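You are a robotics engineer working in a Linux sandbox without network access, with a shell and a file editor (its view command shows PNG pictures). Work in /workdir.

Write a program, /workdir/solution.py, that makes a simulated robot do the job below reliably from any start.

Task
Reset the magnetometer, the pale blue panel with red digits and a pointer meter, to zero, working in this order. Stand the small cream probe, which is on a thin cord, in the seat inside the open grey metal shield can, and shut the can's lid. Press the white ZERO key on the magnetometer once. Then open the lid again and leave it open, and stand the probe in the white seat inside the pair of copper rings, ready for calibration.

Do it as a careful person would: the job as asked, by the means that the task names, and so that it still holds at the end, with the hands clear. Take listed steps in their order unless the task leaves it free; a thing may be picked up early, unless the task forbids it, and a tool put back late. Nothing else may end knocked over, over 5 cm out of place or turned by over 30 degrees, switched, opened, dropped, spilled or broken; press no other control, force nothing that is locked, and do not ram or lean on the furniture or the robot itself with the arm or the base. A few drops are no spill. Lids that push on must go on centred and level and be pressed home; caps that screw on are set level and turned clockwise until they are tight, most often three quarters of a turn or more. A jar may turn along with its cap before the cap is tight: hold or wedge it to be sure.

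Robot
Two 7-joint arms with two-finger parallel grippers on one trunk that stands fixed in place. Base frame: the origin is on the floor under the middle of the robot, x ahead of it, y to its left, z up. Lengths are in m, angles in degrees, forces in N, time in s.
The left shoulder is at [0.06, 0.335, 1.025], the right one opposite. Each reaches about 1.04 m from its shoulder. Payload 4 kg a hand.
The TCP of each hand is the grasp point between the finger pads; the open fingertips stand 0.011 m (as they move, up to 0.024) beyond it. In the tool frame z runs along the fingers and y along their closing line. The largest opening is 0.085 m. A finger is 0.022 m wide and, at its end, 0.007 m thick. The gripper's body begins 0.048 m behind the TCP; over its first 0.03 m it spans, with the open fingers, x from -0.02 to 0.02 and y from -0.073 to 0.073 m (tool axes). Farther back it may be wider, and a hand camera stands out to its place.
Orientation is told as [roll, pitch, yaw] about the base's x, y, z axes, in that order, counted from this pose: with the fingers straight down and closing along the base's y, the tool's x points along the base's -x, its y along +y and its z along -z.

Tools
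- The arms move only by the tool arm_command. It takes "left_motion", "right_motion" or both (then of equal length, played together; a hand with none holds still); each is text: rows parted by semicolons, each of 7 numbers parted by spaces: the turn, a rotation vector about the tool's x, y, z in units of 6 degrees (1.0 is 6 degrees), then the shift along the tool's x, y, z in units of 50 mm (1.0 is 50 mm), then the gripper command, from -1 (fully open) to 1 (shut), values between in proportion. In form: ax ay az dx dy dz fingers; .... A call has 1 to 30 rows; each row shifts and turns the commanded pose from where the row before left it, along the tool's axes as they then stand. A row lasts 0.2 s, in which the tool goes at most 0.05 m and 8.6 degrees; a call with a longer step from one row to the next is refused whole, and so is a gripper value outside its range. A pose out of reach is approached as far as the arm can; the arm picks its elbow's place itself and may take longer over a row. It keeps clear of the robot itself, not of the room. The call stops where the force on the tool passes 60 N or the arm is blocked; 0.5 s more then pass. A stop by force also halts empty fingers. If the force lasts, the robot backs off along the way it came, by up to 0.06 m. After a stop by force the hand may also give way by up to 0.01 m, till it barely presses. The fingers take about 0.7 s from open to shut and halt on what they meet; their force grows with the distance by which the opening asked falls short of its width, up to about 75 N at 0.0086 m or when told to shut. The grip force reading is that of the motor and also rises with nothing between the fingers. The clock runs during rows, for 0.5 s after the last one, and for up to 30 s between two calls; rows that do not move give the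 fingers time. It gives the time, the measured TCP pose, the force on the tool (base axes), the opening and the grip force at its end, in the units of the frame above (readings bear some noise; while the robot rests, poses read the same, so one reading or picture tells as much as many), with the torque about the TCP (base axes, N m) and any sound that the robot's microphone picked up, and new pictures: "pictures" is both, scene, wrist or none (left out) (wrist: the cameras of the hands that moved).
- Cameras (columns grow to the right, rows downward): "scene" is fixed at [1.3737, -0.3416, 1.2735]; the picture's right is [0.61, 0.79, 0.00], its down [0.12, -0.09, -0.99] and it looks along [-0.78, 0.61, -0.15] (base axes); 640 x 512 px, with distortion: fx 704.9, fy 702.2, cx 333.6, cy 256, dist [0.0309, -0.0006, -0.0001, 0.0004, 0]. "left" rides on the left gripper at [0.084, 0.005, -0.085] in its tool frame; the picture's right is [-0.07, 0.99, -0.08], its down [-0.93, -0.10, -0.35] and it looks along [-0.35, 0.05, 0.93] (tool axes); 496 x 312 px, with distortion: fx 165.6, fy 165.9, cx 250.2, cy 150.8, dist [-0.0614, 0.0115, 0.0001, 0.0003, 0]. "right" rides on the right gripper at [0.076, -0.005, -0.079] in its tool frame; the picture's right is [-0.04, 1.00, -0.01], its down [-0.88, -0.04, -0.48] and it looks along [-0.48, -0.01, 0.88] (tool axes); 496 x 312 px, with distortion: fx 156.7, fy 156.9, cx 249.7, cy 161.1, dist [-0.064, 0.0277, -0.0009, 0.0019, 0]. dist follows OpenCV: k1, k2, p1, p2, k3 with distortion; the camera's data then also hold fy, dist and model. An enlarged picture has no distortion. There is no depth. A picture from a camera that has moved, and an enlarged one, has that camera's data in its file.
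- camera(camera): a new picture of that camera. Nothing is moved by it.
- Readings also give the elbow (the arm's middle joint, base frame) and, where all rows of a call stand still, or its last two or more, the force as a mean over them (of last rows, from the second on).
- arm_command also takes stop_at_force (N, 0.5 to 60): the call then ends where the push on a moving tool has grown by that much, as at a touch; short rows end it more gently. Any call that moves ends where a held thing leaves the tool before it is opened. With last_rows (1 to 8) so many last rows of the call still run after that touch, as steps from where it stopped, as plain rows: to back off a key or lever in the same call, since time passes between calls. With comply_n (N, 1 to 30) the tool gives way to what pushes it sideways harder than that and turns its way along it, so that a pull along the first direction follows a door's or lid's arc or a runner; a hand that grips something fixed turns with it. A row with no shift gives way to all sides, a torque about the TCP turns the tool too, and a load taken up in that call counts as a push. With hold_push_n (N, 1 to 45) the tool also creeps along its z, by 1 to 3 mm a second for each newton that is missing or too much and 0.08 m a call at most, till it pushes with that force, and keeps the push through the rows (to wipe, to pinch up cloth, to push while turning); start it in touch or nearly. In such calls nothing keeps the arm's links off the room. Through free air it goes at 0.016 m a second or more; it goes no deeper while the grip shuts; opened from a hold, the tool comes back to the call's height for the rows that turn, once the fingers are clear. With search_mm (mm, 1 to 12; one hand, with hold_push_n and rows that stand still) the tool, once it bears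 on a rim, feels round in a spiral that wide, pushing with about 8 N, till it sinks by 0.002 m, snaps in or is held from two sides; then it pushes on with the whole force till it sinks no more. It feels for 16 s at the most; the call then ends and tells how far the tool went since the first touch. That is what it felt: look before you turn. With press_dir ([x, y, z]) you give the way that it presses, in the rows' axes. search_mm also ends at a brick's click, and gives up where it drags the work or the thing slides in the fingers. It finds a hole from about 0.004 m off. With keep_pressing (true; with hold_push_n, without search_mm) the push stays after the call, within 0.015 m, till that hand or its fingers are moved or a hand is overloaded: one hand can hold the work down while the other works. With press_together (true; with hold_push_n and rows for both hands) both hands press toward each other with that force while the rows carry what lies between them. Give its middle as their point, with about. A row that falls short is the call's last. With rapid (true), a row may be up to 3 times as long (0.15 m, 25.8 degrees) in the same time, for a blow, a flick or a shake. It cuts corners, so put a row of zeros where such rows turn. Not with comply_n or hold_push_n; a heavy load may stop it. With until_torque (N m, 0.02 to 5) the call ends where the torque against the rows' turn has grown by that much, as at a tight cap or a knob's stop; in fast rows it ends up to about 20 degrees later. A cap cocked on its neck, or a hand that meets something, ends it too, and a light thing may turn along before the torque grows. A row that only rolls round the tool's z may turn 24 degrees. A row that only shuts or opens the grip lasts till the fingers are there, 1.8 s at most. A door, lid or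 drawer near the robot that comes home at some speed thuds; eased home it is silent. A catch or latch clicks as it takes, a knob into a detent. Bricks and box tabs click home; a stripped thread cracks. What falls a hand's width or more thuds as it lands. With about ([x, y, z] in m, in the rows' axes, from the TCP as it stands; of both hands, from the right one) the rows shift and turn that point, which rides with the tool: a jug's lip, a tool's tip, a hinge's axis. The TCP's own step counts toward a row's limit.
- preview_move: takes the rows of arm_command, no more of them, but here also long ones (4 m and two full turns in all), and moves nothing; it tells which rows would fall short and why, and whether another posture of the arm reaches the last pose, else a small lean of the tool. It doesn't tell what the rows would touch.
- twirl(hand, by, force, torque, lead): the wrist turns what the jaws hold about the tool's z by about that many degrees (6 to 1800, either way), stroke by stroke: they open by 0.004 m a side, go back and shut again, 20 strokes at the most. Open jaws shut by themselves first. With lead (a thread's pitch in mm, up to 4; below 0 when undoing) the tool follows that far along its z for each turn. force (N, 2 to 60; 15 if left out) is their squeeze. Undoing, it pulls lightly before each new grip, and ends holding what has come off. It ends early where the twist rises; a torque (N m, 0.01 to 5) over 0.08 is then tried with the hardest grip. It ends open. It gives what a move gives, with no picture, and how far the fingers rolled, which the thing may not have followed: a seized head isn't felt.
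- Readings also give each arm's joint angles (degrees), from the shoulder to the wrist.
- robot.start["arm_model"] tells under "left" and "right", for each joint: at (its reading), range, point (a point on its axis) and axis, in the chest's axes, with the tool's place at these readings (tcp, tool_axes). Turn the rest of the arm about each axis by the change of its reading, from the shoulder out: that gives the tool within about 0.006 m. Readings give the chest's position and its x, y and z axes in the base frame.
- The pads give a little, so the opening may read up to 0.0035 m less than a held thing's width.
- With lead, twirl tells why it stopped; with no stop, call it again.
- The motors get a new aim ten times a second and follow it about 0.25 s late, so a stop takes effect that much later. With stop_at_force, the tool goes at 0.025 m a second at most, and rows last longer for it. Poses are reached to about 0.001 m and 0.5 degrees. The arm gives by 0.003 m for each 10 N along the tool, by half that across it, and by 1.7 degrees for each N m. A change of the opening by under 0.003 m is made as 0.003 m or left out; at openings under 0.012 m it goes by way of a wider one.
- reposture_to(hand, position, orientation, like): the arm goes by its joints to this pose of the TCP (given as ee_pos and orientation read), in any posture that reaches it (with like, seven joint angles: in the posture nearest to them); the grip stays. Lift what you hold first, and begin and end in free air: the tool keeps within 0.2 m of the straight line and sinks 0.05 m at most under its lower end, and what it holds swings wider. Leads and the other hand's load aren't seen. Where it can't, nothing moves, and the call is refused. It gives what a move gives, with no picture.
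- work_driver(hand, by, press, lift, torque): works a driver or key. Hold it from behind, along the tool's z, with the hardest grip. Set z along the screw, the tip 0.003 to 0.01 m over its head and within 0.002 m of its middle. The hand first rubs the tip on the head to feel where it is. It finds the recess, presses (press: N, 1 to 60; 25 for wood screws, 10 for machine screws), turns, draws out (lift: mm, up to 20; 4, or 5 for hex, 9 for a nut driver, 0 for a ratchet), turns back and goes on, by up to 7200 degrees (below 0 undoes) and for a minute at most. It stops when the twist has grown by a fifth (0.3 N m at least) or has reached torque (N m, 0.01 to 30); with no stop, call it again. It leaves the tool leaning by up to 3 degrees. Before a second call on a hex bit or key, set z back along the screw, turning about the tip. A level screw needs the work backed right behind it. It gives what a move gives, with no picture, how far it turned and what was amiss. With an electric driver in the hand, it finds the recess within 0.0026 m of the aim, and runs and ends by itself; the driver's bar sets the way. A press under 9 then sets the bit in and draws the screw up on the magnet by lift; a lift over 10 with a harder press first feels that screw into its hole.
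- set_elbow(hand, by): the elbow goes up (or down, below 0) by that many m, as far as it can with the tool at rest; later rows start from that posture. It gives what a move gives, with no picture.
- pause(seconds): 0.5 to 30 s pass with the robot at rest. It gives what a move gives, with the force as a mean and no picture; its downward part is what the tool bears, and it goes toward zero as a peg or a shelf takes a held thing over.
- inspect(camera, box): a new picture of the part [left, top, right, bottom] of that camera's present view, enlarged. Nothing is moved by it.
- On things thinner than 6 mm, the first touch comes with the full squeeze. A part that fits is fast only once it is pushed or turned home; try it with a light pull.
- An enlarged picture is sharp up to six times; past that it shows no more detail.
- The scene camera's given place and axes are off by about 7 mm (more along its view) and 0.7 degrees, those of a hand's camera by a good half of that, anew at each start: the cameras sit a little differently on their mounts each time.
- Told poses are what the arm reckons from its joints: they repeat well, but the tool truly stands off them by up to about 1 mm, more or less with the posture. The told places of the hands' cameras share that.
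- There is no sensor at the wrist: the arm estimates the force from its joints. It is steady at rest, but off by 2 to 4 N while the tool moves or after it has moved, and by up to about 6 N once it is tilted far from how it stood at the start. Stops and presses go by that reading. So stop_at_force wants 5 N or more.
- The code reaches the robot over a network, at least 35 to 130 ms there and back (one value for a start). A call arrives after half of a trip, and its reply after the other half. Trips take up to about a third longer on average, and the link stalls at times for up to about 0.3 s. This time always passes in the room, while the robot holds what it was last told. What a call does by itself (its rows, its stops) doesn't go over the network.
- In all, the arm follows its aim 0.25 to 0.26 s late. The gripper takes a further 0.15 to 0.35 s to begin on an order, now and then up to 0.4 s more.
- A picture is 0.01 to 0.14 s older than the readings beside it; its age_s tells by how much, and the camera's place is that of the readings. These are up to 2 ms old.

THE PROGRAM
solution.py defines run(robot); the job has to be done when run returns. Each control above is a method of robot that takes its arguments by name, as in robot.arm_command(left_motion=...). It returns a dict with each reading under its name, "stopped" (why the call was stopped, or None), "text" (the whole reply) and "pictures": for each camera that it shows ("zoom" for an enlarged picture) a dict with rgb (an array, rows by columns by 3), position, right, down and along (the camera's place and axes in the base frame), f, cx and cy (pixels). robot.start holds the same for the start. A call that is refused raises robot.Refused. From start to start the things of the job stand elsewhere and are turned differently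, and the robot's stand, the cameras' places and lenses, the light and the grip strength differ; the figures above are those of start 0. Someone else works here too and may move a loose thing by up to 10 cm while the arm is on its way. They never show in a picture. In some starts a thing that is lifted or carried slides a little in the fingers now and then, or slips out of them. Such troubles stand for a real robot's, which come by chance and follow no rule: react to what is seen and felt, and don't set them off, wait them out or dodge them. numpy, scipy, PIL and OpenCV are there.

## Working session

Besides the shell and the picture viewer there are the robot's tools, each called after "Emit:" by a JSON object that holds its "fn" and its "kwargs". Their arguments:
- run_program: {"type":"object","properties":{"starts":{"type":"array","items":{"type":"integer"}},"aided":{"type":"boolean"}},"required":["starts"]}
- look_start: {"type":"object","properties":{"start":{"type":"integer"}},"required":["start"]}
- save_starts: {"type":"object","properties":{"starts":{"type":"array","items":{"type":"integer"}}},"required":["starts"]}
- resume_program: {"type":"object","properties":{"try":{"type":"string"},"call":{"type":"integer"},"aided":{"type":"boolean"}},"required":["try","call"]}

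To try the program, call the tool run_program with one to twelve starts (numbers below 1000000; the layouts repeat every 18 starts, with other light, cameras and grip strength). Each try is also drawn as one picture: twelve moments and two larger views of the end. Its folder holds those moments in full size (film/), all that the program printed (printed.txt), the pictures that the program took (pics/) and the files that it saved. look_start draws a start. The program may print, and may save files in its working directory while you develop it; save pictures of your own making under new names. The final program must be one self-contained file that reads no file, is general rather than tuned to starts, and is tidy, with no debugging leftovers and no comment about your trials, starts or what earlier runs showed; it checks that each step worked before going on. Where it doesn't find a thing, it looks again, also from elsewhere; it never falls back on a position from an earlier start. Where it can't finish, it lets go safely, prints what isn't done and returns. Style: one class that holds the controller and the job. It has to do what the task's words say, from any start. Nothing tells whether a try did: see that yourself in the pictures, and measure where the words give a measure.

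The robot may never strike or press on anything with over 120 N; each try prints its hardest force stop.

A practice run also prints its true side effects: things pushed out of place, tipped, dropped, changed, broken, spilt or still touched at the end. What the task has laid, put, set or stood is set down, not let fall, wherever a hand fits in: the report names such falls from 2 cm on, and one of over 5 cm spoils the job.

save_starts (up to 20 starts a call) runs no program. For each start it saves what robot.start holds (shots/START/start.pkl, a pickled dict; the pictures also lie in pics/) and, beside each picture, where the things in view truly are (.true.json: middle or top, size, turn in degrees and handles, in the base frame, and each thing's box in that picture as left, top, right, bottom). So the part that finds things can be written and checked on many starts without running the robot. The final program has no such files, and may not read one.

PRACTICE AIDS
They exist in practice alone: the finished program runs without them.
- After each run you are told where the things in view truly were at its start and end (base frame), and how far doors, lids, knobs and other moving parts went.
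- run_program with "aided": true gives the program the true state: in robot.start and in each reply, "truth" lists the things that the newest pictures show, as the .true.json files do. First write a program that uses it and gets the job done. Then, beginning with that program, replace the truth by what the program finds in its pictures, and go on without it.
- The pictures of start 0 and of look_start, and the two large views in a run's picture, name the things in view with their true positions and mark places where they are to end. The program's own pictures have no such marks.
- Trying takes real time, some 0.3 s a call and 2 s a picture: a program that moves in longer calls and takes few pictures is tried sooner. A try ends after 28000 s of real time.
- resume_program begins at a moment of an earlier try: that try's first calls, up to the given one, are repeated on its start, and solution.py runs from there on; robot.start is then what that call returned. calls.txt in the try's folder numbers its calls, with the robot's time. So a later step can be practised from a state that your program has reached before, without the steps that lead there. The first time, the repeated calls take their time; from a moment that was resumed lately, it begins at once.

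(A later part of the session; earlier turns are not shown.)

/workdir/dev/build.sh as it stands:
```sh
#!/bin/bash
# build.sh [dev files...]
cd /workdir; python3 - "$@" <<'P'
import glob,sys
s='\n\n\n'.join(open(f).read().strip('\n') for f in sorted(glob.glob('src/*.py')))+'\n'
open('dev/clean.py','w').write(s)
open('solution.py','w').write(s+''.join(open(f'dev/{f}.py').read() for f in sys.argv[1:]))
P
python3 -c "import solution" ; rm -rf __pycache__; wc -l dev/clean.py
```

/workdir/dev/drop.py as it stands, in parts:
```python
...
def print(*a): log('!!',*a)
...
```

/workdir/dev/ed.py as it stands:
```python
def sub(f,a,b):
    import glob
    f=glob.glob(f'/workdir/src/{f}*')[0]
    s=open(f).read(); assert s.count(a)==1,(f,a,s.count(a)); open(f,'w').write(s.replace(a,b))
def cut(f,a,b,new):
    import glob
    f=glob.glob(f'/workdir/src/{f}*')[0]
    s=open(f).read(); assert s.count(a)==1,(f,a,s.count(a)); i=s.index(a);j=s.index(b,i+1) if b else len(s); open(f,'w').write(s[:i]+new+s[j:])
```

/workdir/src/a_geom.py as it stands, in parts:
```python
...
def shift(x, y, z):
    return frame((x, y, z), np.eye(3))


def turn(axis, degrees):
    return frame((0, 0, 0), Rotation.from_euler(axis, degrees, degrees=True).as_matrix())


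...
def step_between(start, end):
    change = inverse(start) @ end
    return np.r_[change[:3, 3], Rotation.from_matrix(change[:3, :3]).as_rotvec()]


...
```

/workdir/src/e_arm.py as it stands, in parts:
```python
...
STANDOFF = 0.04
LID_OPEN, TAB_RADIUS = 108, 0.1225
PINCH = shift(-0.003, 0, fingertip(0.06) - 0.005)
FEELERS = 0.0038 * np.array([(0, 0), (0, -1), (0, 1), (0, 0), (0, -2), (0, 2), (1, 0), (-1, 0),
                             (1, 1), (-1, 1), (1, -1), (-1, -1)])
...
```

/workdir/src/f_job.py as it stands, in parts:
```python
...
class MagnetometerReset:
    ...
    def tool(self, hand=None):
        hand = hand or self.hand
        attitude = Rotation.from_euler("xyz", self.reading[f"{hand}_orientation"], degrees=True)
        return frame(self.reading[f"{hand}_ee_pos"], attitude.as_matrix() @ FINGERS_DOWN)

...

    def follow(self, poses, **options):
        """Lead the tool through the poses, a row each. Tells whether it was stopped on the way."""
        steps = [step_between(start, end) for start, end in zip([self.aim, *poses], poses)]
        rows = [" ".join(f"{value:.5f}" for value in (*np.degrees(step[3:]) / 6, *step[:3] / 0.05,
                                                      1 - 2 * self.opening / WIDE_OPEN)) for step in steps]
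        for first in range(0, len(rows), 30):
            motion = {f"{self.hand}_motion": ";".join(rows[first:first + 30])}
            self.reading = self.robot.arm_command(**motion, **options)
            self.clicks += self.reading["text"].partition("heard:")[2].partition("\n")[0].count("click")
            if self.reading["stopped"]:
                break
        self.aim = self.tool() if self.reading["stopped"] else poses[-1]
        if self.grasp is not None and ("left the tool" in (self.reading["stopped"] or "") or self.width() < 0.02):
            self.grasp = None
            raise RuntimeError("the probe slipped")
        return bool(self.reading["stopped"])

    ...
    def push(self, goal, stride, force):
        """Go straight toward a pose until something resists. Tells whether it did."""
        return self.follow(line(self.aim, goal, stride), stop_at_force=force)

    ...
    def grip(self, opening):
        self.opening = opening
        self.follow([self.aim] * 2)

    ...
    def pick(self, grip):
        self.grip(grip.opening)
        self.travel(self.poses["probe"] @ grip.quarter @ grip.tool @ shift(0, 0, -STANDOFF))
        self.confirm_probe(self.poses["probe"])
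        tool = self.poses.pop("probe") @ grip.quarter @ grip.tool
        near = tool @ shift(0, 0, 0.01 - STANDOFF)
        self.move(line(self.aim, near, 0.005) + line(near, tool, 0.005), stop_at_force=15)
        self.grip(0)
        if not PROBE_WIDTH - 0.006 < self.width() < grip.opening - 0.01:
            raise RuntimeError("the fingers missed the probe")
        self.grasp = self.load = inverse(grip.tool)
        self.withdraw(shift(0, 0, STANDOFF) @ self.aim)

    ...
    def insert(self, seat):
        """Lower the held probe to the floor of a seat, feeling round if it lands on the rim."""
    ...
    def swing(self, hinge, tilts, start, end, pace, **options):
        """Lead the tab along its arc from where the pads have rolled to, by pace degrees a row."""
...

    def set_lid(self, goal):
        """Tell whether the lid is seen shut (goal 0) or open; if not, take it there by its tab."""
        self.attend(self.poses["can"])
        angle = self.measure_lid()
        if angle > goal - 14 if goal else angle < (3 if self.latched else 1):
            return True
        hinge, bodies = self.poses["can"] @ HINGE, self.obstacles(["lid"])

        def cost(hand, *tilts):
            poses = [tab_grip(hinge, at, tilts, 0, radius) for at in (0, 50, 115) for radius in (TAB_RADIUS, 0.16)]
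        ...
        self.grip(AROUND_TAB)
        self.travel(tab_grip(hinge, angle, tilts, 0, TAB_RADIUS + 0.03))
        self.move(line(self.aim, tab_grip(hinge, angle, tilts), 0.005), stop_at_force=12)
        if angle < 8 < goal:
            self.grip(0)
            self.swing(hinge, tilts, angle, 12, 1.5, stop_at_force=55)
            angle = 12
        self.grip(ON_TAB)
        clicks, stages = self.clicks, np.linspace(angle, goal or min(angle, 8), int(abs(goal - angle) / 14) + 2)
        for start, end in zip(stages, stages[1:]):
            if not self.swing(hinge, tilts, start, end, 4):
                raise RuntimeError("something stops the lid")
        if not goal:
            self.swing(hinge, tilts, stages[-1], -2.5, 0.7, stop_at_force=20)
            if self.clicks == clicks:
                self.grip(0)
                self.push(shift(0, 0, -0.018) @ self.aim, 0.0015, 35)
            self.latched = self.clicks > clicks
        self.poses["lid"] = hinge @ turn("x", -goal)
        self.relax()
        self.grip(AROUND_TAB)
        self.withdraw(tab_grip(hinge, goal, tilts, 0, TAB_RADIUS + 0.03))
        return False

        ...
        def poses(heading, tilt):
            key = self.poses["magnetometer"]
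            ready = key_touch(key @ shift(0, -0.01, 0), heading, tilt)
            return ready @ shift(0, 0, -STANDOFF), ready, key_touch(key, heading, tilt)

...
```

Emit:
{"fn": "run_program", "kwargs": {"starts": [1008,1009,1010,1011,1012,1013,1014,1015,1016]}}

```text
start 1008: the program ran to its end; ended at 259 s after 170 calls; force stops 0; side effects: none; picture: runs/032_start1008/film.png
truly, at the start (base frame, m): fluxgate probe middle [0.723, 0.449, 0.902], turned -40.0 degrees; shield can seat top [0.511, 0.522, 0.899], turned -40.0 degrees; shield can lid middle [0.571, 0.606, 0.999], turned to 111.7 degrees (shut 0.0, open 115.0); magnetometer zero key middle [0.615, 0.718, 0.969], slid to -0.0 (shut 0.0, open 0.002); calibration coil seat top [0.292, 0.665, 0.924], turned -40.0 degrees; radiation counter volts dial middle [0.564, 0.75, 1.19], turned to -75.0 degrees (shut -75.0, open 75.0); radiation counter count key middle [0.661, 0.679, 1.18], slid to -0.0 (shut 0.0, open 0.002); radiation counter power switch middle [0.483, 0.825, 1.18], turned to -7.0 degrees (shut -7.0, open 7.0)
truly, at the end (base frame, m): fluxgate probe middle [0.293, 0.664, 0.969], turned -41.0 degrees; shield can seat top [0.511, 0.522, 0.899], turned -40.0 degrees; shield can lid middle [0.57, 0.605, 1.002], turned to 108.2 degrees (shut 0.0, open 115.0); magnetometer zero key middle [0.615, 0.718, 0.969], slid to -0.0 (shut 0.0, open 0.002); calibration coil seat top [0.292, 0.665, 0.924], turned -40.0 degrees; probe cord middle [0.504, 0.559, 0.987]; radiation counter count key middle [0.661, 0.679, 1.18], slid to -0.0 (shut 0.0, open 0.002); radiation counter volts dial middle [0.564, 0.75, 1.19], turned to -75.0 degrees (shut -75.0, open 75.0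)
truly, parts that move: shield can lid turns from 0 (shut) to 115 (open) degrees: 111.7 at the start, -0 to 111.8 on the way, 108.2 at the end; magnetometer zero key slides from 0 (shut) to 2 (open) mm: -0 at the start, -0 to -0 on the way, -0 at the end; radiation counter volts dial turns from -75 (shut) to 75 (open) degrees: -75 at the start, -75 to -75 on the way, -75 at the end; radiation counter count key slides from 0 (shut) to 2 (open) mm: -0 at the start, -0 to -0 on the way, -0 at the end; radiation counter power switch turns from -7 (shut) to 7 (open) degrees: -7 at the start, -7 to -7 on the way, -7 at the end; magnetometer scale key slides from 0 (shut) to 2 (open) mm: -0 at the start, -0 to -0 on the way, -0 at the end; magnetometer coil dial turns from -75 (shut) to 75 (open) degrees: -75 at the start, -75 to -75 on the way, -75 at the end; magnetometer power switch turns from -7 (shut) to 7 (open) degrees: 7 at the start, 7 to 7 on the way, 7 at the end

start 1009: the program ran to its end; ended at 257 s after 172 calls; force stops 0; side effects: none; picture: runs/032_start1009/film.png
truly, at the start (base frame, m): fluxgate probe middle [0.729, 0.433, 0.897], turned -42.0 degrees; shield can seat top [0.519, 0.515, 0.894], turned -42.0 degrees; shield can lid middle [0.581, 0.594, 0.999], turned to 106.0 degrees (shut 0.0, open 115.0); magnetometer zero key middle [0.632, 0.706, 0.964], slid to -0.0 (shut 0.0, open 0.002); calibration coil seat top [0.307, 0.668, 0.919], turned -42.0 degrees
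truly, at the end (base frame, m): fluxgate probe middle [0.306, 0.665, 0.964], turned -44.0 degrees; shield can seat top [0.519, 0.515, 0.894], turned -42.0 degrees; shield can lid middle [0.583, 0.596, 0.995], turned to 109.9 degrees (shut 0.0, open 115.0); magnetometer zero key middle [0.632, 0.706, 0.964], slid to -0.0 (shut 0.0, open 0.002); calibration coil seat top [0.307, 0.668, 0.919], turned -42.0 degrees; probe cord middle [0.514, 0.551, 0.982]; radiation counter count key middle [0.676, 0.666, 1.175], slid to -0.0 (shut 0.0, open 0.002); radiation counter volts dial middle [0.582, 0.74, 1.185], turned to -75.0 degrees (shut -75.0, open 75.0)
truly, parts that move: shield can lid turns from 0 (shut) to 115 (open) degrees: 106 at the start, -0 to 109.9 on the way, 109.9 at the end; magnetometer zero key slides from 0 (shut) to 2 (open) mm: -0 at the start, -0 to -0 on the way, -0 at the end; radiation counter count key slides from 0 (shut) to 2 (open) mm: -0 at the start, -0 to -0 on the way, -0 at the end; radiation counter volts dial turns from -75 (shut) to 75 (open) degrees: -75 at the start, -75 to -75 on the way, -75 at the end; magnetometer scale key slides from 0 (shut) to 2 (open) mm: -0 at the start, -0 to -0 on the way, -0 at the end; magnetometer coil dial turns from -75 (shut) to 75 (open) degrees: -75 at the start, -75 to -75 on the way, -75 at the end; radiation counter power switch turns from -7 (shut) to 7 (open) degrees: -7 at the start, -7 to -7 on the way, -7 at the end; magnetometer power switch turns from -7 (shut) to 7 (open) degrees: 7 at the start, 7 to 7 on the way, 7 at the end

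start 1010: the program ran to its end; ended at 249 s after 168 calls; force stops 0; side effects: none; picture: runs/032_start1010/film.png
truly, at the start (base frame, m): fluxgate probe middle [0.777, 0.306, 0.903], turned -50.0 degrees; shield can seat top [0.581, 0.416, 0.9], turned -50.0 degrees; shield can lid middle [0.655, 0.487, 1.001], turned to 110.3 degrees (shut 0.0, open 115.0); magnetometer zero key middle [0.719, 0.589, 0.97], slid to -0.0 (shut 0.0, open 0.002); calibration coil seat top [0.392, 0.596, 0.925], turned -50.0 degrees; radiation counter power switch middle [0.608, 0.718, 1.182], turned to -7.0 degrees (shut -7.0, open 7.0); radiation counter volts dial middle [0.674, 0.63, 1.192], turned to -75.0 degrees (shut -75.0, open 75.0)
truly, at the end (base frame, m): fluxgate probe middle [0.393, 0.594, 0.97], turned -52.0 degrees; shield can seat top [0.581, 0.416, 0.9], turned -50.0 degrees; shield can lid middle [0.655, 0.486, 1.002], turned to 109.2 degrees (shut 0.0, open 115.0); magnetometer zero key middle [0.719, 0.589, 0.97], slid to -0.0 (shut 0.0, open 0.002); calibration coil seat top [0.392, 0.596, 0.925], turned -50.0 degrees; probe cord middle [0.582, 0.452, 0.988]; radiation counter volts dial middle [0.674, 0.63, 1.192], turned to -75.0 degrees (shut -75.0, open 75.0); radiation counter count key middle [0.757, 0.543, 1.182], slid to -0.0 (shut 0.0, open 0.002); radiation counter power switch middle [0.608, 0.718, 1.182], turned to -7.0 degrees (shut -7.0, open 7.0); magnetometer coil dial middle [0.655, 0.653, 0.98], turned to -75.0 degrees (shut -75.0, open 75.0); magnetometer scale key middle [0.757, 0.543, 0.97], slid to -0.0 (shut 0.0, open 0.002)
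truly, parts that move: shield can lid turns from 0 (shut) to 115 (open) degrees: 110.3 at the start, -0 to 110.6 on the way, 109.2 at the end; magnetometer zero key slides from 0 (shut) to 2 (open) mm: -0 at the start, -0 to -0 on the way, -0 at the end; radiation counter power switch turns from -7 (shut) to 7 (open) degrees: -7 at the start, -7 to -7 on the way, -7 at the end; radiation counter volts dial turns from -75 (shut) to 75 (open) degrees: -75 at the start, -75 to -75 on the way, -75 at the end; radiation counter count key slides from 0 (shut) to 2 (open) mm: -0 at the start, -0 to -0 on the way, -0 at the end; magnetometer coil dial turns from -75 (shut) to 75 (open) degrees: -75 at the start, -75 to -75 on the way, -75 at the end; magnetometer scale key slides from 0 (shut) to 2 (open) mm: -0 at the start, -0 to -0 on the way, -0 at the end; magnetometer power switch turns from -7 (shut) to 7 (open) degrees: 7 at the start, 7 to 7 on the way, 7 at the end

start 1011: the program ran to its end; ended at 409 s after 258 calls; force stops 0; side effects: none; picture: runs/032_start1011/film.png
truly, at the start (base frame, m): fluxgate probe middle [0.751, -0.324, 0.906], turned -96.0 degrees; shield can lid middle [0.796, -0.111, 1.003], turned to 111.3 degrees (shut 0.0, open 115.0); magnetometer zero key middle [0.913, -0.084, 0.973], slid to -0.0 (shut 0.0, open 0.002); calibration coil seat top [0.689, 0.154, 0.928], turned -96.0 degrees; lead castle lid middle [0.623, -0.583, 0.964], turned to -0.0 degrees (shut 0.0, open 105.0)
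truly, at the end (base frame, m): fluxgate probe middle [0.688, 0.153, 0.973], turned -97.0 degrees; shield can seat top [0.693, -0.107, 0.903], turned -96.0 degrees; shield can lid middle [0.795, -0.111, 1.005], turned to 109.4 degrees (shut 0.0, open 115.0); magnetometer zero key middle [0.913, -0.084, 0.973], slid to -0.0 (shut 0.0, open 0.002); calibration coil seat top [0.689, 0.154, 0.928], turned -96.0 degrees; lead castle lid middle [0.623, -0.583, 0.964], turned to -0.0 degrees (shut 0.0, open 105.0); alloy absorber middle [0.505, -0.878, 0.899], turned -135.0 degrees
truly, parts that move: shield can lid turns from 0 (shut) to 115 (open) degrees: 111.3 at the start, -0 to 111.5 on the way, 109.4 at the end; magnetometer zero key slides from 0 (shut) to 2 (open) mm: -0 at the start, -0 to -0 on the way, -0 at the end; lead castle lid turns from 0 (shut) to 105 (open) degrees: -0 at the start, -0 to -0 on the way, -0 at the end; radiation counter count key slides from 0 (shut) to 2 (open) mm: -0 at the start, -0 to -0 on the way, -0 at the end; radiation counter volts dial turns from -75 (shut) to 75 (open) degrees: -75 at the start, -75 to -75 on the way, -75 at the end; magnetometer scale key slides from 0 (shut) to 2 (open) mm: -0 at the start, -0 to -0 on the way, -0 at the end; magnetometer coil dial turns from -75 (shut) to 75 (open) degrees: -75 at the start, -75 to -75 on the way, -75 at the end; magnetometer power switch turns from -7 (shut) to 7 (open) degrees: 7 at the start, 7 to 7 on the way, 7 at the end
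Trouble: the probe slipped
Trouble: the probe slipped

start 1012: the program ran to its end; ended at 253 s after 170 calls; force stops 0; side effects: none; picture: runs/032_start1012/film.png
truly, at the start (base frame, m): fluxgate probe middle [0.699, 0.402, 0.911], turned -42.0 degrees; shield can seat top [0.489, 0.483, 0.908], turned -42.0 degrees; shield can lid middle [0.552, 0.564, 1.011], turned to 108.9 degrees (shut 0.0, open 115.0); magnetometer zero key middle [0.602, 0.674, 0.978], slid to -0.0 (shut 0.0, open 0.002); calibration coil seat top [0.276, 0.635, 0.933], turned -42.0 degrees; radiation counter volts dial middle [0.552, 0.709, 1.2], turned to -75.0 degrees (shut -75.0, open 75.0); radiation counter count key middle [0.646, 0.634, 1.19], slid to -0.0 (shut 0.0, open 0.002); radiation counter power switch middle [0.474, 0.787, 1.19], turned to -7.0 degrees (shut -7.0, open 7.0); magnetometer coil dial middle [0.529, 0.729, 0.988], turned to -75.0 degrees (shut -75.0, open 75.0); magnetometer scale key middle [0.646, 0.634, 0.978], slid to -0.0 (shut 0.0, open 0.002)
truly, at the end (base frame, m): fluxgate probe middle [0.277, 0.634, 0.978], turned -43.0 degrees; shield can seat top [0.489, 0.483, 0.908], turned -42.0 degrees; shield can lid middle [0.552, 0.564, 1.01], turned to 109.3 degrees (shut 0.0, open 115.0); magnetometer zero key middle [0.602, 0.674, 0.978], slid to -0.0 (shut 0.0, open 0.002); calibration coil seat top [0.276, 0.635, 0.933], turned -42.0 degrees; probe cord middle [0.485, 0.52, 0.996]; radiation counter count key middle [0.646, 0.634, 1.19], slid to -0.0 (shut 0.0, open 0.002); radiation counter volts dial middle [0.552, 0.709, 1.2], turned to -75.0 degrees (shut -75.0, open 75.0); magnetometer scale key middle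 [0.646, 0.634, 0.978], slid to -0.0 (shut 0.0, open 0.002)
truly, parts that move: shield can lid turns from 0 (shut) to 115 (open) degrees: 108.9 at the start, 0 to 109.3 on the way, 109.3 at the end; magnetometer zero key slides from 0 (shut) to 2 (open) mm: -0 at the start, -0 to -0 on the way, -0 at the end; radiation counter volts dial turns from -75 (shut) to 75 (open) degrees: -75 at the start, -75 to -75 on the way, -75 at the end; radiation counter count key slides from 0 (shut) to 2 (open) mm: -0 at the start, -0 to -0 on the way, -0 at the end; radiation counter power switch turns from -7 (shut) to 7 (open) degrees: -7 at the start, -7 to -7 on the way, -7 at the end; magnetometer coil dial turns from -75 (shut) to 75 (open) degrees: -75 at the start, -75 to -75 on the way, -75 at the end; magnetometer scale key slides from 0 (shut) to 2 (open) mm: -0 at the start, -0 to -0 on the way, -0 at the end; magnetometer power switch turns from -7 (shut) to 7 (open) degrees: 7 at the start, 7 to 7 on the way, 7 at the end

start 1013: the program ran to its end; ended at 313 s after 184 calls; force stops 0; side effects: none; picture: runs/032_start1013/film.png
truly, at the start (base frame, m): fluxgate probe middle [0.804, -0.231, 0.899], turned -91.0 degrees; shield can lid middle [0.826, -0.014, 1.001], turned to 106.2 degrees (shut 0.0, open 115.0); magnetometer zero key middle [0.944, 0.022, 0.966], slid to -0.0 (shut 0.0, open 0.002); calibration coil seat top [0.699, 0.24, 0.921], turned -91.0 degrees
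truly, at the end (base frame, m): fluxgate probe middle [0.699, 0.239, 0.966], turned -91.0 degrees; shield can seat top [0.727, -0.021, 0.896], turned -91.0 degrees; shield can lid middle [0.828, -0.014, 0.998], turned to 108.7 degrees (shut 0.0, open 115.0); magnetometer zero key middle [0.944, 0.022, 0.966], slid to -0.0 (shut 0.0, open 0.002); calibration coil seat top [0.699, 0.24, 0.921], turned -91.0 degrees; lead absorber middle [0.591, -0.72, 0.892], turned 126.0 degrees; alloy absorber middle [0.623, -0.697, 0.892], turned 126.0 degrees; absorber stand middle [0.607, -0.708, 0.86], turned 126.0 degrees
truly, parts that move: shield can lid turns from 0 (shut) to 115 (open) degrees: 106.2 at the start, -0 to 108.8 on the way, 108.7 at the end; magnetometer zero key slides from 0 (shut) to 2 (open) mm: -0 at the start, -0 to -0 on the way, -0 at the end; lead castle lid turns from 0 (shut) to 105 (open) degrees: -0 at the start, -0 to -0 on the way, -0 at the end; radiation counter count key slides from 0 (shut) to 2 (open) mm: -0 at the start, -0 to -0 on the way, -0 at the end; radiation counter volts dial turns from -75 (shut) to 75 (open) degrees: -75 at the start, -75 to -75 on the way, -75 at the end; magnetometer scale key slides from 0 (shut) to 2 (open) mm: -0 at the start, -0 to -0 on the way, -0 at the end; magnetometer coil dial turns from -75 (shut) to 75 (open) degrees: -75 at the start, -75 to -75 on the way, -75 at the end; radiation counter power switch turns from -7 (shut) to 7 (open) degrees: -7 at the start, -7 to -7 on the way, -7 at the end

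start 1014: the program ran to its end; ended at 269 s after 177 calls; force stops 0; side effects: none; picture: runs/032_start1014/film.png
truly, at the start (base frame, m): fluxgate probe middle [0.815, -0.2, 0.903], turned -87.0 degrees; shield can seat top [0.724, 0.006, 0.9], turned -87.0 degrees; shield can lid middle [0.829, 0.018, 0.997], turned to 115.0 degrees (shut 0.0, open 115.0); magnetometer zero key middle [0.938, 0.062, 0.97], slid to -0.0 (shut 0.0, open 0.002); calibration coil seat top [0.68, 0.264, 0.925], turned -87.0 degrees
truly, at the end (base frame, m): fluxgate probe middle [0.68, 0.261, 0.97], turned -88.0 degrees; shield can seat top [0.724, 0.006, 0.9], turned -87.0 degrees; shield can lid middle [0.825, 0.018, 1.003], turned to 108.9 degrees (shut 0.0, open 115.0); magnetometer zero key middle [0.938, 0.062, 0.97], slid to -0.0 (shut 0.0, open 0.002); calibration coil seat top [0.68, 0.264, 0.925], turned -87.0 degrees
truly, parts that move: shield can lid turns from 0 (shut) to 115 (open) degrees: 115 at the start, -0 to 115 on the way, 108.9 at the end; magnetometer zero key slides from 0 (shut) to 2 (open) mm: -0 at the start, -0 to -0 on the way, -0 at the end; lead castle lid turns from 0 (shut) to 105 (open) degrees: -0 at the start, -0 to -0 on the way, -0 at the end; radiation counter count key slides from 0 (shut) to 2 (open) mm: -0 at the start, -0 to -0 on the way, -0 at the end; radiation counter volts dial turns from -75 (shut) to 75 (open) degrees: -75 at the start, -75 to -75 on the way, -75 at the end; magnetometer scale key slides from 0 (shut) to 2 (open) mm: -0 at the start, -0 to -0 on the way, -0 at the end; magnetometer coil dial turns from -75 (shut) to 75 (open) degrees: -75 at the start, -75 to -75 on the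 way, -75 at the end; radiation counter power switch turns from -7 (shut) to 7 (open) degrees: -7 at the start, -7 to -7 on the way, -7 at the end

start 1015: the program ran to its end; ended at 252 s after 164 calls; force stops 0; side effects: none; picture: runs/032_start1015/film.png
truly, at the start (base frame, m): fluxgate probe middle [0.75, -0.341, 0.901], turned -94.0 degrees; shield can lid middle [0.786, -0.125, 0.998], turned to 111.0 degrees (shut 0.0, open 115.0); magnetometer zero key middle [0.902, -0.095, 0.968], slid to -0.0 (shut 0.0, open 0.002); calibration coil seat top [0.669, 0.135, 0.923], turned -94.0 degrees
truly, at the end (base frame, m): fluxgate probe middle [0.683, -0.127, 0.943], turned -94.0 degrees; shield can seat top [0.683, -0.126, 0.898], turned -94.0 degrees; shield can lid middle [0.683, -0.119, 0.996], turned to 2.6 degrees (shut 0.0, open 115.0); magnetometer zero key middle [0.902, -0.095, 0.968], slid to -0.0 (shut 0.0, open 0.002); calibration coil seat top [0.669, 0.135, 0.923], turned -94.0 degrees; lead castle lid middle [0.632, -0.604, 0.959], turned to -0.0 degrees (shut 0.0, open 105.0); alloy absorber middle [0.553, -0.761, 0.894], turned 144.0 degrees; lead absorber middle [0.531, -0.792, 0.894], turned 144.0 degrees; absorber stand middle [0.542, -0.776, 0.862], turned 144.0 degrees
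truly, parts that move: shield can lid turns from 0 (shut) to 115 (open) degrees: 111 at the start, 1.7 to 111 on the way, 2.6 at the end; magnetometer zero key slides from 0 (shut) to 2 (open) mm: -0 at the start, -0 to -0 on the way, -0 at the end; lead castle lid turns from 0 (shut) to 105 (open) degrees: -0 at the start, -0 to -0 on the way, -0 at the end; radiation counter count key slides from 0 (shut) to 2 (open) mm: -0 at the start, -0 to -0 on the way, -0 at the end; radiation counter volts dial turns from -75 (shut) to 75 (open) degrees: -75 at the start, -75 to -75 on the way, -75 at the end; magnetometer scale key slides from 0 (shut) to 2 (open) mm: -0 at the start, -0 to -0 on the way, -0 at the end; magnetometer coil dial turns from -75 (shut) to 75 (open) degrees: -75 at the start, -75 to -75 on the way, -75 at the end; radiation counter power switch turns from -7 (shut) to 7 (open) degrees: -7 at the start, -7 to -7 on the way, -7 at the end
Not done: shutting the lid; pressing ZERO; opening the lid again; standing the probe between the rings; seeing that the lid has stayed open

start 1016: the program ran to its end; ended at 253 s after 170 calls; force stops 0; side effects: none; picture: runs/032_start1016/film.png
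truly, at the start (base frame, m): fluxgate probe middle [0.761, 0.328, 0.906], turned -49.0 degrees; shield can seat top [0.563, 0.434, 0.903], turned -49.0 degrees; shield can lid middle [0.631, 0.503, 1.01], turned to 102.3 degrees (shut 0.0, open 115.0); magnetometer zero key middle [0.697, 0.611, 0.973], slid to -0.0 (shut 0.0, open 0.002); calibration coil seat top [0.37, 0.611, 0.928], turned -49.0 degrees; radiation counter volts dial middle [0.651, 0.651, 1.194], turned to -75.0 degrees (shut -75.0, open 75.0); radiation counter power switch middle [0.583, 0.737, 1.184], turned to -7.0 degrees (shut -7.0, open 7.0); radiation counter count key middle [0.736, 0.565, 1.184], slid to -0.0 (shut 0.0, open 0.002); magnetometer coil dial middle [0.632, 0.673, 0.983], turned to -75.0 degrees (shut -75.0, open 75.0)
truly, at the end (base frame, m): fluxgate probe middle [0.369, 0.61, 0.973], turned -50.0 degrees; shield can seat top [0.563, 0.434, 0.903], turned -49.0 degrees; shield can lid middle [0.634, 0.506, 1.006], turned to 108.0 degrees (shut 0.0, open 115.0); magnetometer zero key middle [0.697, 0.611, 0.973], slid to -0.0 (shut 0.0, open 0.002); calibration coil seat top [0.37, 0.611, 0.928], turned -49.0 degrees; probe cord middle [0.562, 0.471, 0.991]; radiation counter count key middle [0.736, 0.565, 1.184], slid to -0.0 (shut 0.0, open 0.002); radiation counter volts dial middle [0.651, 0.651, 1.194], turned to -75.0 degrees (shut -75.0, open 75.0); radiation counter power switch middle [0.583, 0.737, 1.184], turned to -7.0 degrees (shut -7.0, open 7.0); magnetometer scale key middle [0.736, 0.565, 0.973], slid to -0.0 (shut 0.0, open 0.002); magnetometer coil dial middle [0.632, 0.673, 0.983], turned to -75.0 degrees (shut -75.0, open 75.0)
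truly, parts that move: shield can lid turns from 0 (shut) to 115 (open) degrees: 102.3 at the start, -0 to 108.3 on the way, 108 at the end; magnetometer zero key slides from 0 (shut) to 2 (open) mm: -0 at the start, -0 to -0 on the way, -0 at the end; radiation counter volts dial turns from -75 (shut) to 75 (open) degrees: -75 at the start, -75 to -75 on the way, -75 at the end; radiation counter power switch turns from -7 (shut) to 7 (open) degrees: -7 at the start, -7 to -7 on the way, -7 at the end; radiation counter count key slides from 0 (shut) to 2 (open) mm: -0 at the start, -0 to -0 on the way, -0 at the end; magnetometer coil dial turns from -75 (shut) to 75 (open) degrees: -75 at the start, -75 to -75 on the way, -75 at the end; magnetometer scale key slides from 0 (shut) to 2 (open) mm: -0 at the start, -0 to -0 on the way, -0 at the end; magnetometer power switch turns from -7 (shut) to 7 (open) degrees: 7 at the start, 7 to 7 on the way, 7 at the end
```

View /workdir/runs/032_start1015/film.png

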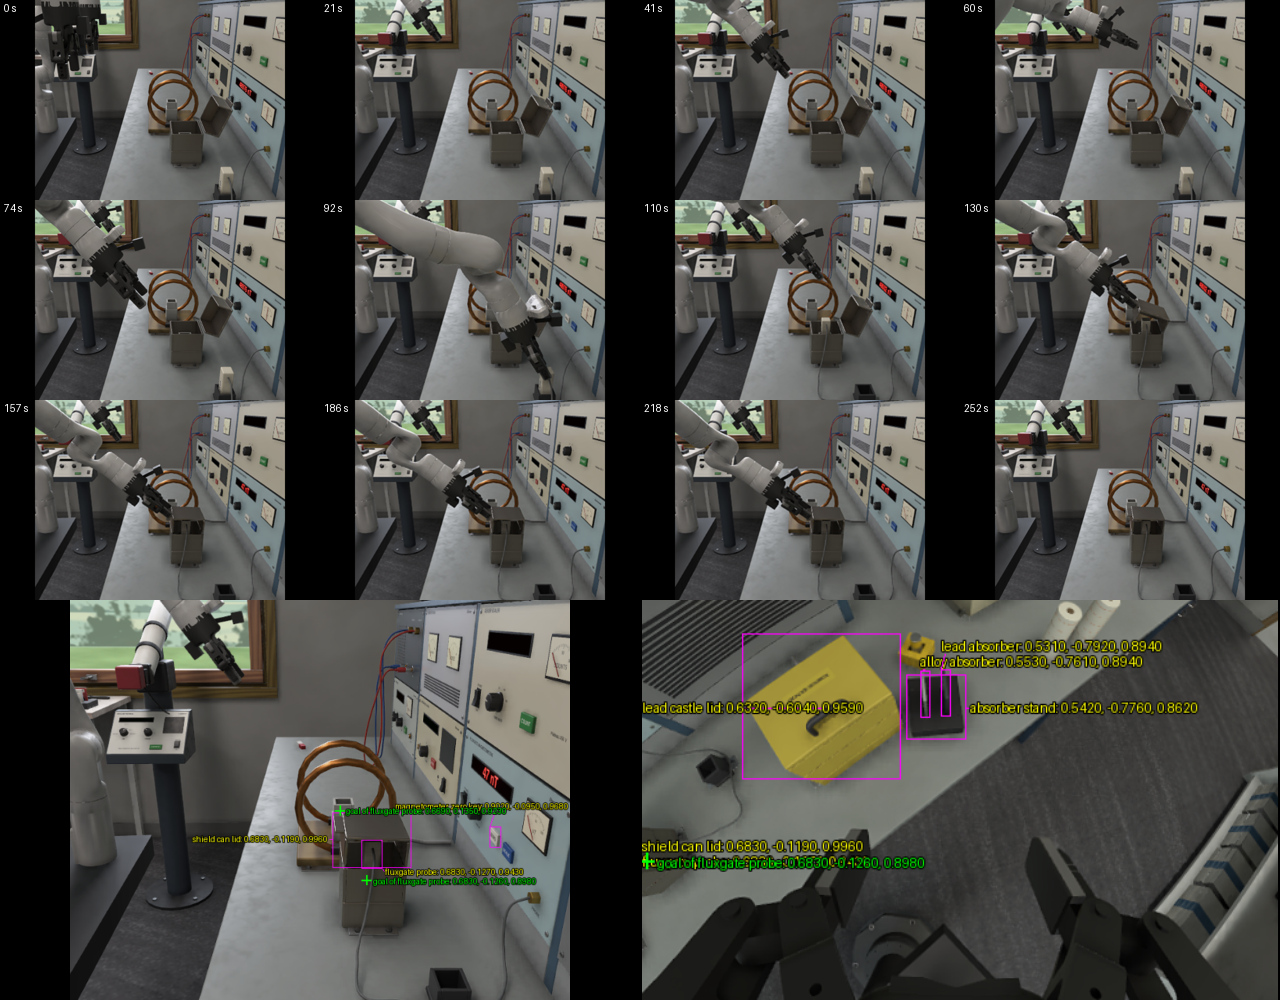

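```bash
cd /workdir && sed -n 68,112p runs/032_start1015/calls.txt | cut -c1-150; ls runs/032_start1015/pics | grep png | tail -16
```

```text
68 98.5 s inspect
69 99.8 s arm_command
70 101.8 s arm_command
71 104.0 s arm_command
72 105.4 s arm_command
73 106.5 s arm_command
74 106.5 s inspect
75 106.6 s inspect
76 108.8 s arm_command
77 110.3 s arm_command
78 110.4 s inspect
79 112.6 s arm_command
80 112.6 s inspect
81 114.5 s arm_command
82 117.1 s arm_command
83 119.0 s arm_command
84 120.9 s arm_command
85 122.2 s arm_command
86 123.5 s arm_command
87 124.9 s arm_command
88 126.2 s arm_command
89 127.6 s arm_command
90 128.9 s arm_command
91 130.3 s arm_command
92 131.6 s arm_command
93 135.3 s arm_command
94 136.7 s arm_command
95 139.8 s arm_command
96 141.4 s arm_command
97 143.1 s arm_command
98 144.1 s arm_command
99 145.9 s arm_command
100 147.2 s arm_command
101 147.3 s inspect
102 149.4 s arm_command
103 149.5 s inspect
104 151.3 s arm_command
105 153.0 s arm_command
106 155.0 s arm_command
107 156.8 s arm_command
108 157.6 s arm_command
109 160.3 s arm_command
110 161.6 s arm_command
111 164.6 s arm_command
112 166.3 s arm_command
074_zoom.png
075_zoom.png
082_zoom.png
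083_zoom.png
090_zoom.png
091_zoom.png
095_zoom.png
097_zoom.png
123_zoom.png
125_zoom.png
141_zoom.png
143_zoom.png
160_zoom.png
162_zoom.png
178_zoom.png
180_zoom.png
```

```bash
cd /workdir && cp dev/clean.py dev/fallback1.py && dev/build.sh wrap
```

```text
1318 dev/clean.py
```

Emit:
{"fn": "run_program", "kwargs": {"starts": [1015], "aided": true}}

```text
start 1015: the program ran to its end; ended at 255 s after 164 calls; force stops 0; side effects: none; picture: runs/033_start1015/film.png
truly, at the start (base frame, m): fluxgate probe middle [0.75, -0.341, 0.901], turned -94.0 degrees; shield can lid middle [0.786, -0.125, 0.998], turned to 111.0 degrees (shut 0.0, open 115.0); magnetometer zero key middle [0.902, -0.095, 0.968], slid to -0.0 (shut 0.0, open 0.002); calibration coil seat top [0.669, 0.135, 0.923], turned -94.0 degrees
truly, at the end (base frame, m): fluxgate probe middle [0.681, -0.125, 0.943], turned -94.0 degrees; shield can seat top [0.683, -0.126, 0.898], turned -94.0 degrees; shield can lid middle [0.683, -0.119, 0.996], turned to 2.6 degrees (shut 0.0, open 115.0); magnetometer zero key middle [0.902, -0.095, 0.968], slid to -0.0 (shut 0.0, open 0.002); calibration coil seat top [0.669, 0.135, 0.923], turned -94.0 degrees; lead castle lid middle [0.632, -0.604, 0.959], turned to -0.0 degrees (shut 0.0, open 105.0); alloy absorber middle [0.553, -0.761, 0.894], turned 144.0 degrees; lead absorber middle [0.531, -0.792, 0.894], turned 144.0 degrees; absorber stand middle [0.542, -0.776, 0.862], turned 144.0 degrees
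truly, parts that move: shield can lid turns from 0 (shut) to 115 (open) degrees: 111 at the start, 1.6 to 111.5 on the way, 2.6 at the end; magnetometer zero key slides from 0 (shut) to 2 (open) mm: -0 at the start, -0 to -0 on the way, -0 at the end; lead castle lid turns from 0 (shut) to 105 (open) degrees: -0 at the start, -0 to -0 on the way, -0 at the end; radiation counter count key slides from 0 (shut) to 2 (open) mm: -0 at the start, -0 to -0 on the way, -0 at the end; radiation counter volts dial turns from -75 (shut) to 75 (open) degrees: -75 at the start, -75 to -75 on the way, -75 at the end; magnetometer scale key slides from 0 (shut) to 2 (open) mm: -0 at the start, -0 to -0 on the way, -0 at the end; magnetometer coil dial turns from -75 (shut) to 75 (open) degrees: -75 at the start, -75 to -75 on the way, -75 at the end; radiation counter power switch turns from -7 (shut) to 7 (open) degrees: -7 at the start, -7 to -7 on the way, -7 at the end
Not done: shutting the lid; pressing ZERO; opening the lid again; standing the probe between the rings; seeing that the lid has stayed open
```

```bash
cd /workdir && grep -A40 '^08._LID' runs/033_start1015/log.txt | cut -c1-200 | sed 's/q \[[^]]*\]//'
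```

```text
080_LID [-1.5 52.2 60.6] [-109.5   -0.1    0.1] sup 0.74 111.0
cheapest ('right', 50, 48)
   #81 t115 r [-56.9 -24.2 230.2] F [-1  0  0] w78.4    111.0
   #82 t118 r [ -1.2 145.4 185.9] F [-1  0 -1] w78.4    111.0
   #83 t119 r [ -1.6 125.4 164.2] F [-2  0 -2] w78.4    111.0
   #84 t121 r [ -0.4 125.9 163.6] F [0 0 1] w60.2    111.5
   #85 t123 r [ -0.5 103.7 180.3] F [-2  4  0] w60.2    98.5
   #86 t124 r [ -0.3  78.6 191.5] F [-3  2  0] w60.2    85.8
   #87 t126 r [ -0.3  51.  197. ] F [-3  2  0] w60.2    72.7
   #88 t127 r [ -0.5  23.5 195.8] F [0 1 1] w60.2    59.9
   #89 t128 r [ -0.5  -3.2 188.9] F [-1  1 -1] w60.2    47.1
   #90 t130 r [ -0.6 -27.8 176. ] F [-5  0  1] w60.2    34.1
   #91 t131 r [ -0.3 -49.6 157.6] F [-3  3 -1] w60.2    20.8
   #92 t132 r [ -0.1 -65.7 135.9] F [-6  2 -3] w60.2    8.2
   #93 t136 r [ -0.4 -71.7 124.1] F [-3  6 10] w60.2    2.2
   #94 t137 r [ -0.3 -71.5 123.6] F [-3  7  8] w60.2    2.2
   #95 t140 r [ -0.1 -70.4 120.1] F [-4  6 30] w60.2    1.8
   #96 t142 r [ -0.  -68.8 120.3] F [-6  5 -2] w59.5    2.5
   #97 t144 r [ -0.  -68.6 120.1] F [-2 -1  0] w78.7    2.6
   #98 t144 r [  0.3 -97.5 129. ] F [-4  0 -1] w78.7    2.6
== attempt 0 False t 144.4
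   #99 t146 r [  64.3 -132.3  196.7] F [-4  0 -2] w78.7    2.6
   #100 t148 r [  64.1 -132.3  196.6] F [-3  0 -2] w85.1    2.6
   #102 t150 r [ -57.6 -134.2  196.2] F [-2 -1 -1] w85.1    2.6
103_LID [-1.7 50.6 60.9] [-4.5 -0.   0.2] sup 0.78 2.6
cheapest ('right', 50, 48)
   #104 t152 r [ -57.3 -134.1  196.3] F [-2 -1 -1] w78.4    2.6
   #105 t153 r [ -1.7 -93.6 139.8] F [-3 -1 -1] w78.4    2.6
   #106 t155 r [ -1.  -67.  127.2] F [-3 -2 -2] w78.4    2.6
   #107 t157 r [ -0.4 -66.9 126.8] F [ 0 -1 -1] w60.2    2.6
   #108 t158 r [ -0.4 -66.9 126.8] F [ 2 -2  0] w60.2    2.6
   #109 t161 r [ -0.2 -67.7 125.4] F [ 2  7 15] w60.2    2.1
   #110 t162 r [ -0.1 -67.7 125. ] F [ 6  8 15] w60.2    2.1
   #111 t165 r [ -0.3 -66.4 121.3] F [-2  7 33] w60.2    1.6
   #112 t167 r [ -0.4 -65.6 122.5] F [-1  1  2] w60.2    2.6
   #113 t169 r [  0.1 -66.6 120.9] F [-3 -1  0] w78.4    2.6
   #114 t170 r [  -0.9 -100.1  128.8] F [-2  0 -1] w78.4    2.6
== attempt 1 False t 170.3
   #115 t172 r [ 64.  -96.4 230.4] F [ 0 -1 -2] w78.4    2.6
   #116 t174 r [ 64.  -96.4 230.5] F [ 0 -1 -2] w85.1    2.6
   #118 t176 r [-57.4 -98.9 230.8] F [-1  0  1] w85.1    2.6
```

```bash
cd /workdir && python3 - <<'P'
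import glob,re
for d in sorted(glob.glob('runs/0[1-3]*')):
    try:L=open(d+'/log.txt').read().split('\n')
    except: continue
    o=[]
    for i,l in enumerate(L):
        m=re.match(r'\s+#(\d+) t\d+ (\w) \[(.*?)\] F \[(.*?)\] w([\d.]+) q \[.*?\](.*?)(-?[\d.]+)$',l)
        if not m: continue
        p=list(map(float,m[3].split()));a=float(m[7])
        if 55<float(m[5])<63 and a<16 and abs(p[0])<10 and not 7<a<9.5:
            o.append('%.1f@%.0f/F%s%s%s'%(a,p[2],m[4].split()[2],'C' if 'click' in m[6] else '','S' if 'force' in m[6] else ''))
    if o: print(d[5:],' '.join(o[:9]))
P
```

```text
011_start4 -0.0@120/F9C -0.0@120/F2 0.1@121/F2 11.2@140/F-12 11.2@139/F0
015_start17 0.2@120/F12C 0.0@119/F-2 0.0@121/F0 10.7@141/F-5
015_start6 1.6@119/F4 1.1@118/F2 -0.0@114/F20C -0.0@114/F0 -0.0@122/F-4 9.9@140/F-8 10.0@140/F-7
015_start9 0.2@121/F7C -0.0@120/F-1 0.0@120/F0
016_start37 1.6@124/F14 1.7@124/F18 0.0@118/F7CS 0.0@117/F6 0.0@121/F1 9.5@139/F0
016_start38 0.0@118/F7C -0.0@118/F1 0.0@119/F3 11.4@140/F-4 11.7@140/F0
016_start41 7.0@133/F1 2.1@123/F12 2.1@123/F12 0.6@119/F26C 0.1@117/F0 -0.0@119/F1 0.1@119/F-21 0.0@119/F0
016_start42 -0.0@119/F8C 0.0@119/F2 0.0@120/F2 10.1@139/F-3 10.0@139/F2
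016_start46 1.7@122/F9 1.7@122/F9 -0.0@114/F22C -0.0@114/F3 -0.0@120/F1 11.5@140/F-1 11.8@141/F0
016_start47 5.4@134/F2 -0.0@123/F11C 0.0@122/F-1 0.0@119/F0 11.2@140/F-6 12.3@141/F-1
016_start48 1.9@123/F12 1.9@123/F11 -0.0@116/F31C -0.0@115/F1 -0.0@122/F2
016_start52 -0.0@119/F9C 0.0@119/F2 -0.0@121/F6 11.8@141/F2 12.1@141/F-4
016_start53 -0.0@121/F13C 0.0@121/F3 0.0@120/F3 11.7@141/F-1 12.4@142/F0
019_start27 6.3@135/F0 -0.0@123/F12C 0.0@123/F2 0.0@119/F2 9.8@137/F2
019_start36 1.6@124/F15 0.9@123/F10 -0.0@120/F40C 0.0@119/F0 0.0@121/F2 11.9@143/F-2 12.3@143/F0
019_start38 -0.0@118/F8C 0.0@118/F2 0.0@118/F3 12.3@139/F0 12.2@139/F1
019_start39 2.0@121/F10 2.0@121/F8 -0.0@116/F26C 0.0@115/F-3 -0.0@119/F3 11.1@139/F-4 11.2@139/F-2
019_start40 -0.0@121/F11C -0.0@121/F-1 -0.0@121/F8 10.6@140/F-4 10.7@140/F-4
019_start43 1.8@123/F10 1.6@122/F11 -0.0@118/F30C -0.0@118/F5 -0.0@121/F0 5.4@132/F-7 5.3@131/F-2
019_start52 5.7@134/F-2 -0.0@122/F14C -0.0@122/F6 -0.0@120/F12 11.8@141/F-1 12.0@141/F0
024_start71 -0.0@122/F13C -0.0@122/F5 0.0@120/F0 10.7@140/F-8 10.8@140/F-1
026_start230 6.6@135/F2 -0.0@122/F14C 0.0@122/F1 -0.0@120/F1 11.3@141/F-4 11.8@141/F-4
026_start231 -0.0@123/F12C 0.0@123/F2 0.0@122/F1 10.7@141/F-3 11.9@143/F2
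026_start232 -0.0@122/F7C 0.0@122/F0 0.0@121/F0 11.8@141/F-4 11.9@141/F-1
026_start233 6.7@135/F3 -0.0@121/F19C 0.0@121/F6 0.0@120/F1 9.7@139/F-6 10.1@139/F-1
026_start234 -0.0@122/F11C 0.0@122/F-1 0.1@120/F-3 11.7@141/F3 12.1@141/F-3
026_start235 6.7@134/F5 -0.0@120/F17C 0.0@120/F0 0.0@119/F-5 11.6@139/F0 11.9@140/F-1
026_start236 0.4@120/F8C 0.3@120/F3 0.0@120/F0 10.8@140/F-2 11.7@141/F1
026_start237 9.9@138/F2 1.6@122/F6 1.6@121/F7 -0.0@116/F22C 0.0@116/F-1 0.0@119/F-1 10.7@139/F-3 11.2@140/F-3
031_start249 6.9@136/F0 -0.0@121/F4C -0.0@120/F2 0.0@123/F-1 9.5@139/F-3 10.0@139/F-3
031_start250 -0.0@121/F13C 0.0@121/F0 0.0@120/F3 10.8@140/F-6 11.8@142/F-2
031_start251 -0.0@119/F4C 0.0@119/F-1 0.0@120/F1 9.6@138/F-6 10.3@139/F-3
031_start252 -0.0@120/F10C -0.0@120/F0 0.0@121/F0 10.4@139/F-2 10.5@139/F-3
031_start253 -0.0@121/F8C -0.0@121/F2 0.0@120/F2 11.4@141/F-1 11.7@142/F0
031_start254 -0.0@120/F11C -0.0@120/F4 0.0@120/F1 9.7@137/F-3
031_start255 -0.0@118/F5C -0.0@118/F2 0.0@120/F0 11.5@141/F-2 11.7@141/F-3
031_start256 -0.0@121/F6C 0.0@121/F1 -0.0@122/F4 11.6@143/F0 11.8@143/F-2
031_start257 6.1@133/F2 -0.0@122/F10C -0.0@121/F-1 -0.0@118/F0
031_start258 2.0@124/F12 1.9@124/F11 -0.0@118/F23C 0.0@117/F0 0.0@119/F2 10.3@138/F-4 11.3@139/F0
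031_start259 0.3@119/F4C 0.1@118/F0 -0.0@118/F-1 11.1@138/F-4 11.5@139/F-1
031_start260 -0.0@119/F4C 0.0@118/F-3 0.0@121/F0
033_start1015 2.2@124/F10 2.2@124/F8 1.8@120/F30 2.5@120/F-2 2.6@127/F-1 2.6@127/F0 2.1@125/F15 2.1@125/F15 1.6@121/F33
```

```bash
cd /workdir && python3 - <<'P'
import sys; sys.path.insert(0,'dev')
from ed import *
sub('f','''    def set_lid(self, goal):
''','''    def latch(self, hinge, tilts, angle):
        """Ease the lid home, then press harder and harder till its catch clicks. Tells whether it did."""
        clicks = self.clicks
        self.swing(hinge, tilts, angle, -2.5, 0.7, stop_at_force=20)
        if self.clicks == clicks:
            self.grip(0)
        for _ in range(7):
            if self.clicks > clicks or self.force() > CATCH_FORCE:
                break
            self.push(shift(0, 0, -0.008) @ self.aim, 0.002, CATCH_FORCE + 5 - self.force())
        return self.clicks > clicks

    def unlatch(self, hinge, tilts, angle):
        """Pull harder and harder till the lid follows the hand, and give the angle that it has come to."""
        self.grip(0)
        for start, end in itertools.pairwise((angle, 12, 17, 22, 27)):
            if not self.swing(hinge, tilts, start, end, 1.5):
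                break
            if np.linalg.norm(step_between(self.aim, self.tool())[:3]) < 0.009:
                return end
        raise RuntimeError("the lid's catch does not give")

    def set_lid(self, goal):
''')
sub('f','''            self.grip(0)
            self.swing(hinge, tilts, angle, 12, 1.5, stop_at_force=55)
            angle = 12
''','''            angle = self.unlatch(hinge, tilts, angle)
''')
sub('f','''        clicks, stages = self.clicks, np.linspace(''','''        stages = np.linspace(''')
cut('f','''            self.swing(hinge, tilts, stages[-1], -2.5''','''        self.poses["lid"] = hinge @ turn("x", -goal)''','''            self.latched = self.latch(hinge, tilts, stages[-1])
''')
sub('f','''    def follow(self, poses''','''    def force(self):
        return float(np.linalg.norm(self.reading[f"{self.hand}_force"]))

    def follow(self, poses''')
sub('e','''LID_OPEN, TAB_RADIUS = 108, 0.1225
''','''LID_OPEN, TAB_RADIUS = 108, 0.1225
CATCH_FORCE = 52  # N, more than the stiffest catch takes
''')
P
python3 --version; dev/build.sh wrap
```

```text
Python 3.13.15
1338 dev/clean.py
```

Emit:
{"fn": "run_program", "kwargs": {"starts": [1015], "aided": true}}

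```text
start 1015: the program ran to its end; ended at 304 s after 194 calls; force stops 0; side effects: none; picture: runs/034_start1015/film.png
truly, at the start (base frame, m): fluxgate probe middle [0.75, -0.341, 0.901], turned -94.0 degrees; shield can lid middle [0.786, -0.125, 0.998], turned to 111.0 degrees (shut 0.0, open 115.0); magnetometer zero key middle [0.902, -0.095, 0.968], slid to -0.0 (shut 0.0, open 0.002); calibration coil seat top [0.669, 0.135, 0.923], turned -94.0 degrees
truly, at the end (base frame, m): fluxgate probe middle [0.668, 0.133, 0.968], turned -94.0 degrees; shield can seat top [0.683, -0.126, 0.898], turned -94.0 degrees; shield can lid middle [0.784, -0.125, 1.0], turned to 108.2 degrees (shut 0.0, open 115.0); magnetometer zero key middle [0.902, -0.095, 0.968], slid to -0.0 (shut 0.0, open 0.002); calibration coil seat top [0.669, 0.135, 0.923], turned -94.0 degrees; lead castle lid middle [0.632, -0.604, 0.959], turned to -0.0 degrees (shut 0.0, open 105.0); alloy absorber middle [0.553, -0.761, 0.894], turned 144.0 degrees; lead absorber middle [0.531, -0.792, 0.894], turned 144.0 degrees; absorber stand middle [0.542, -0.776, 0.862], turned 144.0 degrees
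truly, parts that move: shield can lid turns from 0 (shut) to 115 (open) degrees: 111 at the start, -0 to 111.3 on the way, 108.2 at the end; magnetometer zero key slides from 0 (shut) to 2 (open) mm: -0 at the start, -0 to -0 on the way, -0 at the end; lead castle lid turns from 0 (shut) to 105 (open) degrees: -0 at the start, -0 to -0 on the way, -0 at the end; radiation counter count key slides from 0 (shut) to 2 (open) mm: -0 at the start, -0 to -0 on the way, -0 at the end; radiation counter volts dial turns from -75 (shut) to 75 (open) degrees: -75 at the start, -75 to -75 on the way, -75 at the end; magnetometer scale key slides from 0 (shut) to 2 (open) mm: -0 at the start, -0 to -0 on the way, -0 at the end; magnetometer coil dial turns from -75 (shut) to 75 (open) degrees: -75 at the start, -75 to -75 on the way, -75 at the end; radiation counter power switch turns from -7 (shut) to 7 (open) degrees: -7 at the start, -7 to -7 on the way, -7 at the end
Trouble: stopped in row 8 (right hand): the arm was blocked (hand on something outside); the commanded pose is now the measured one
```

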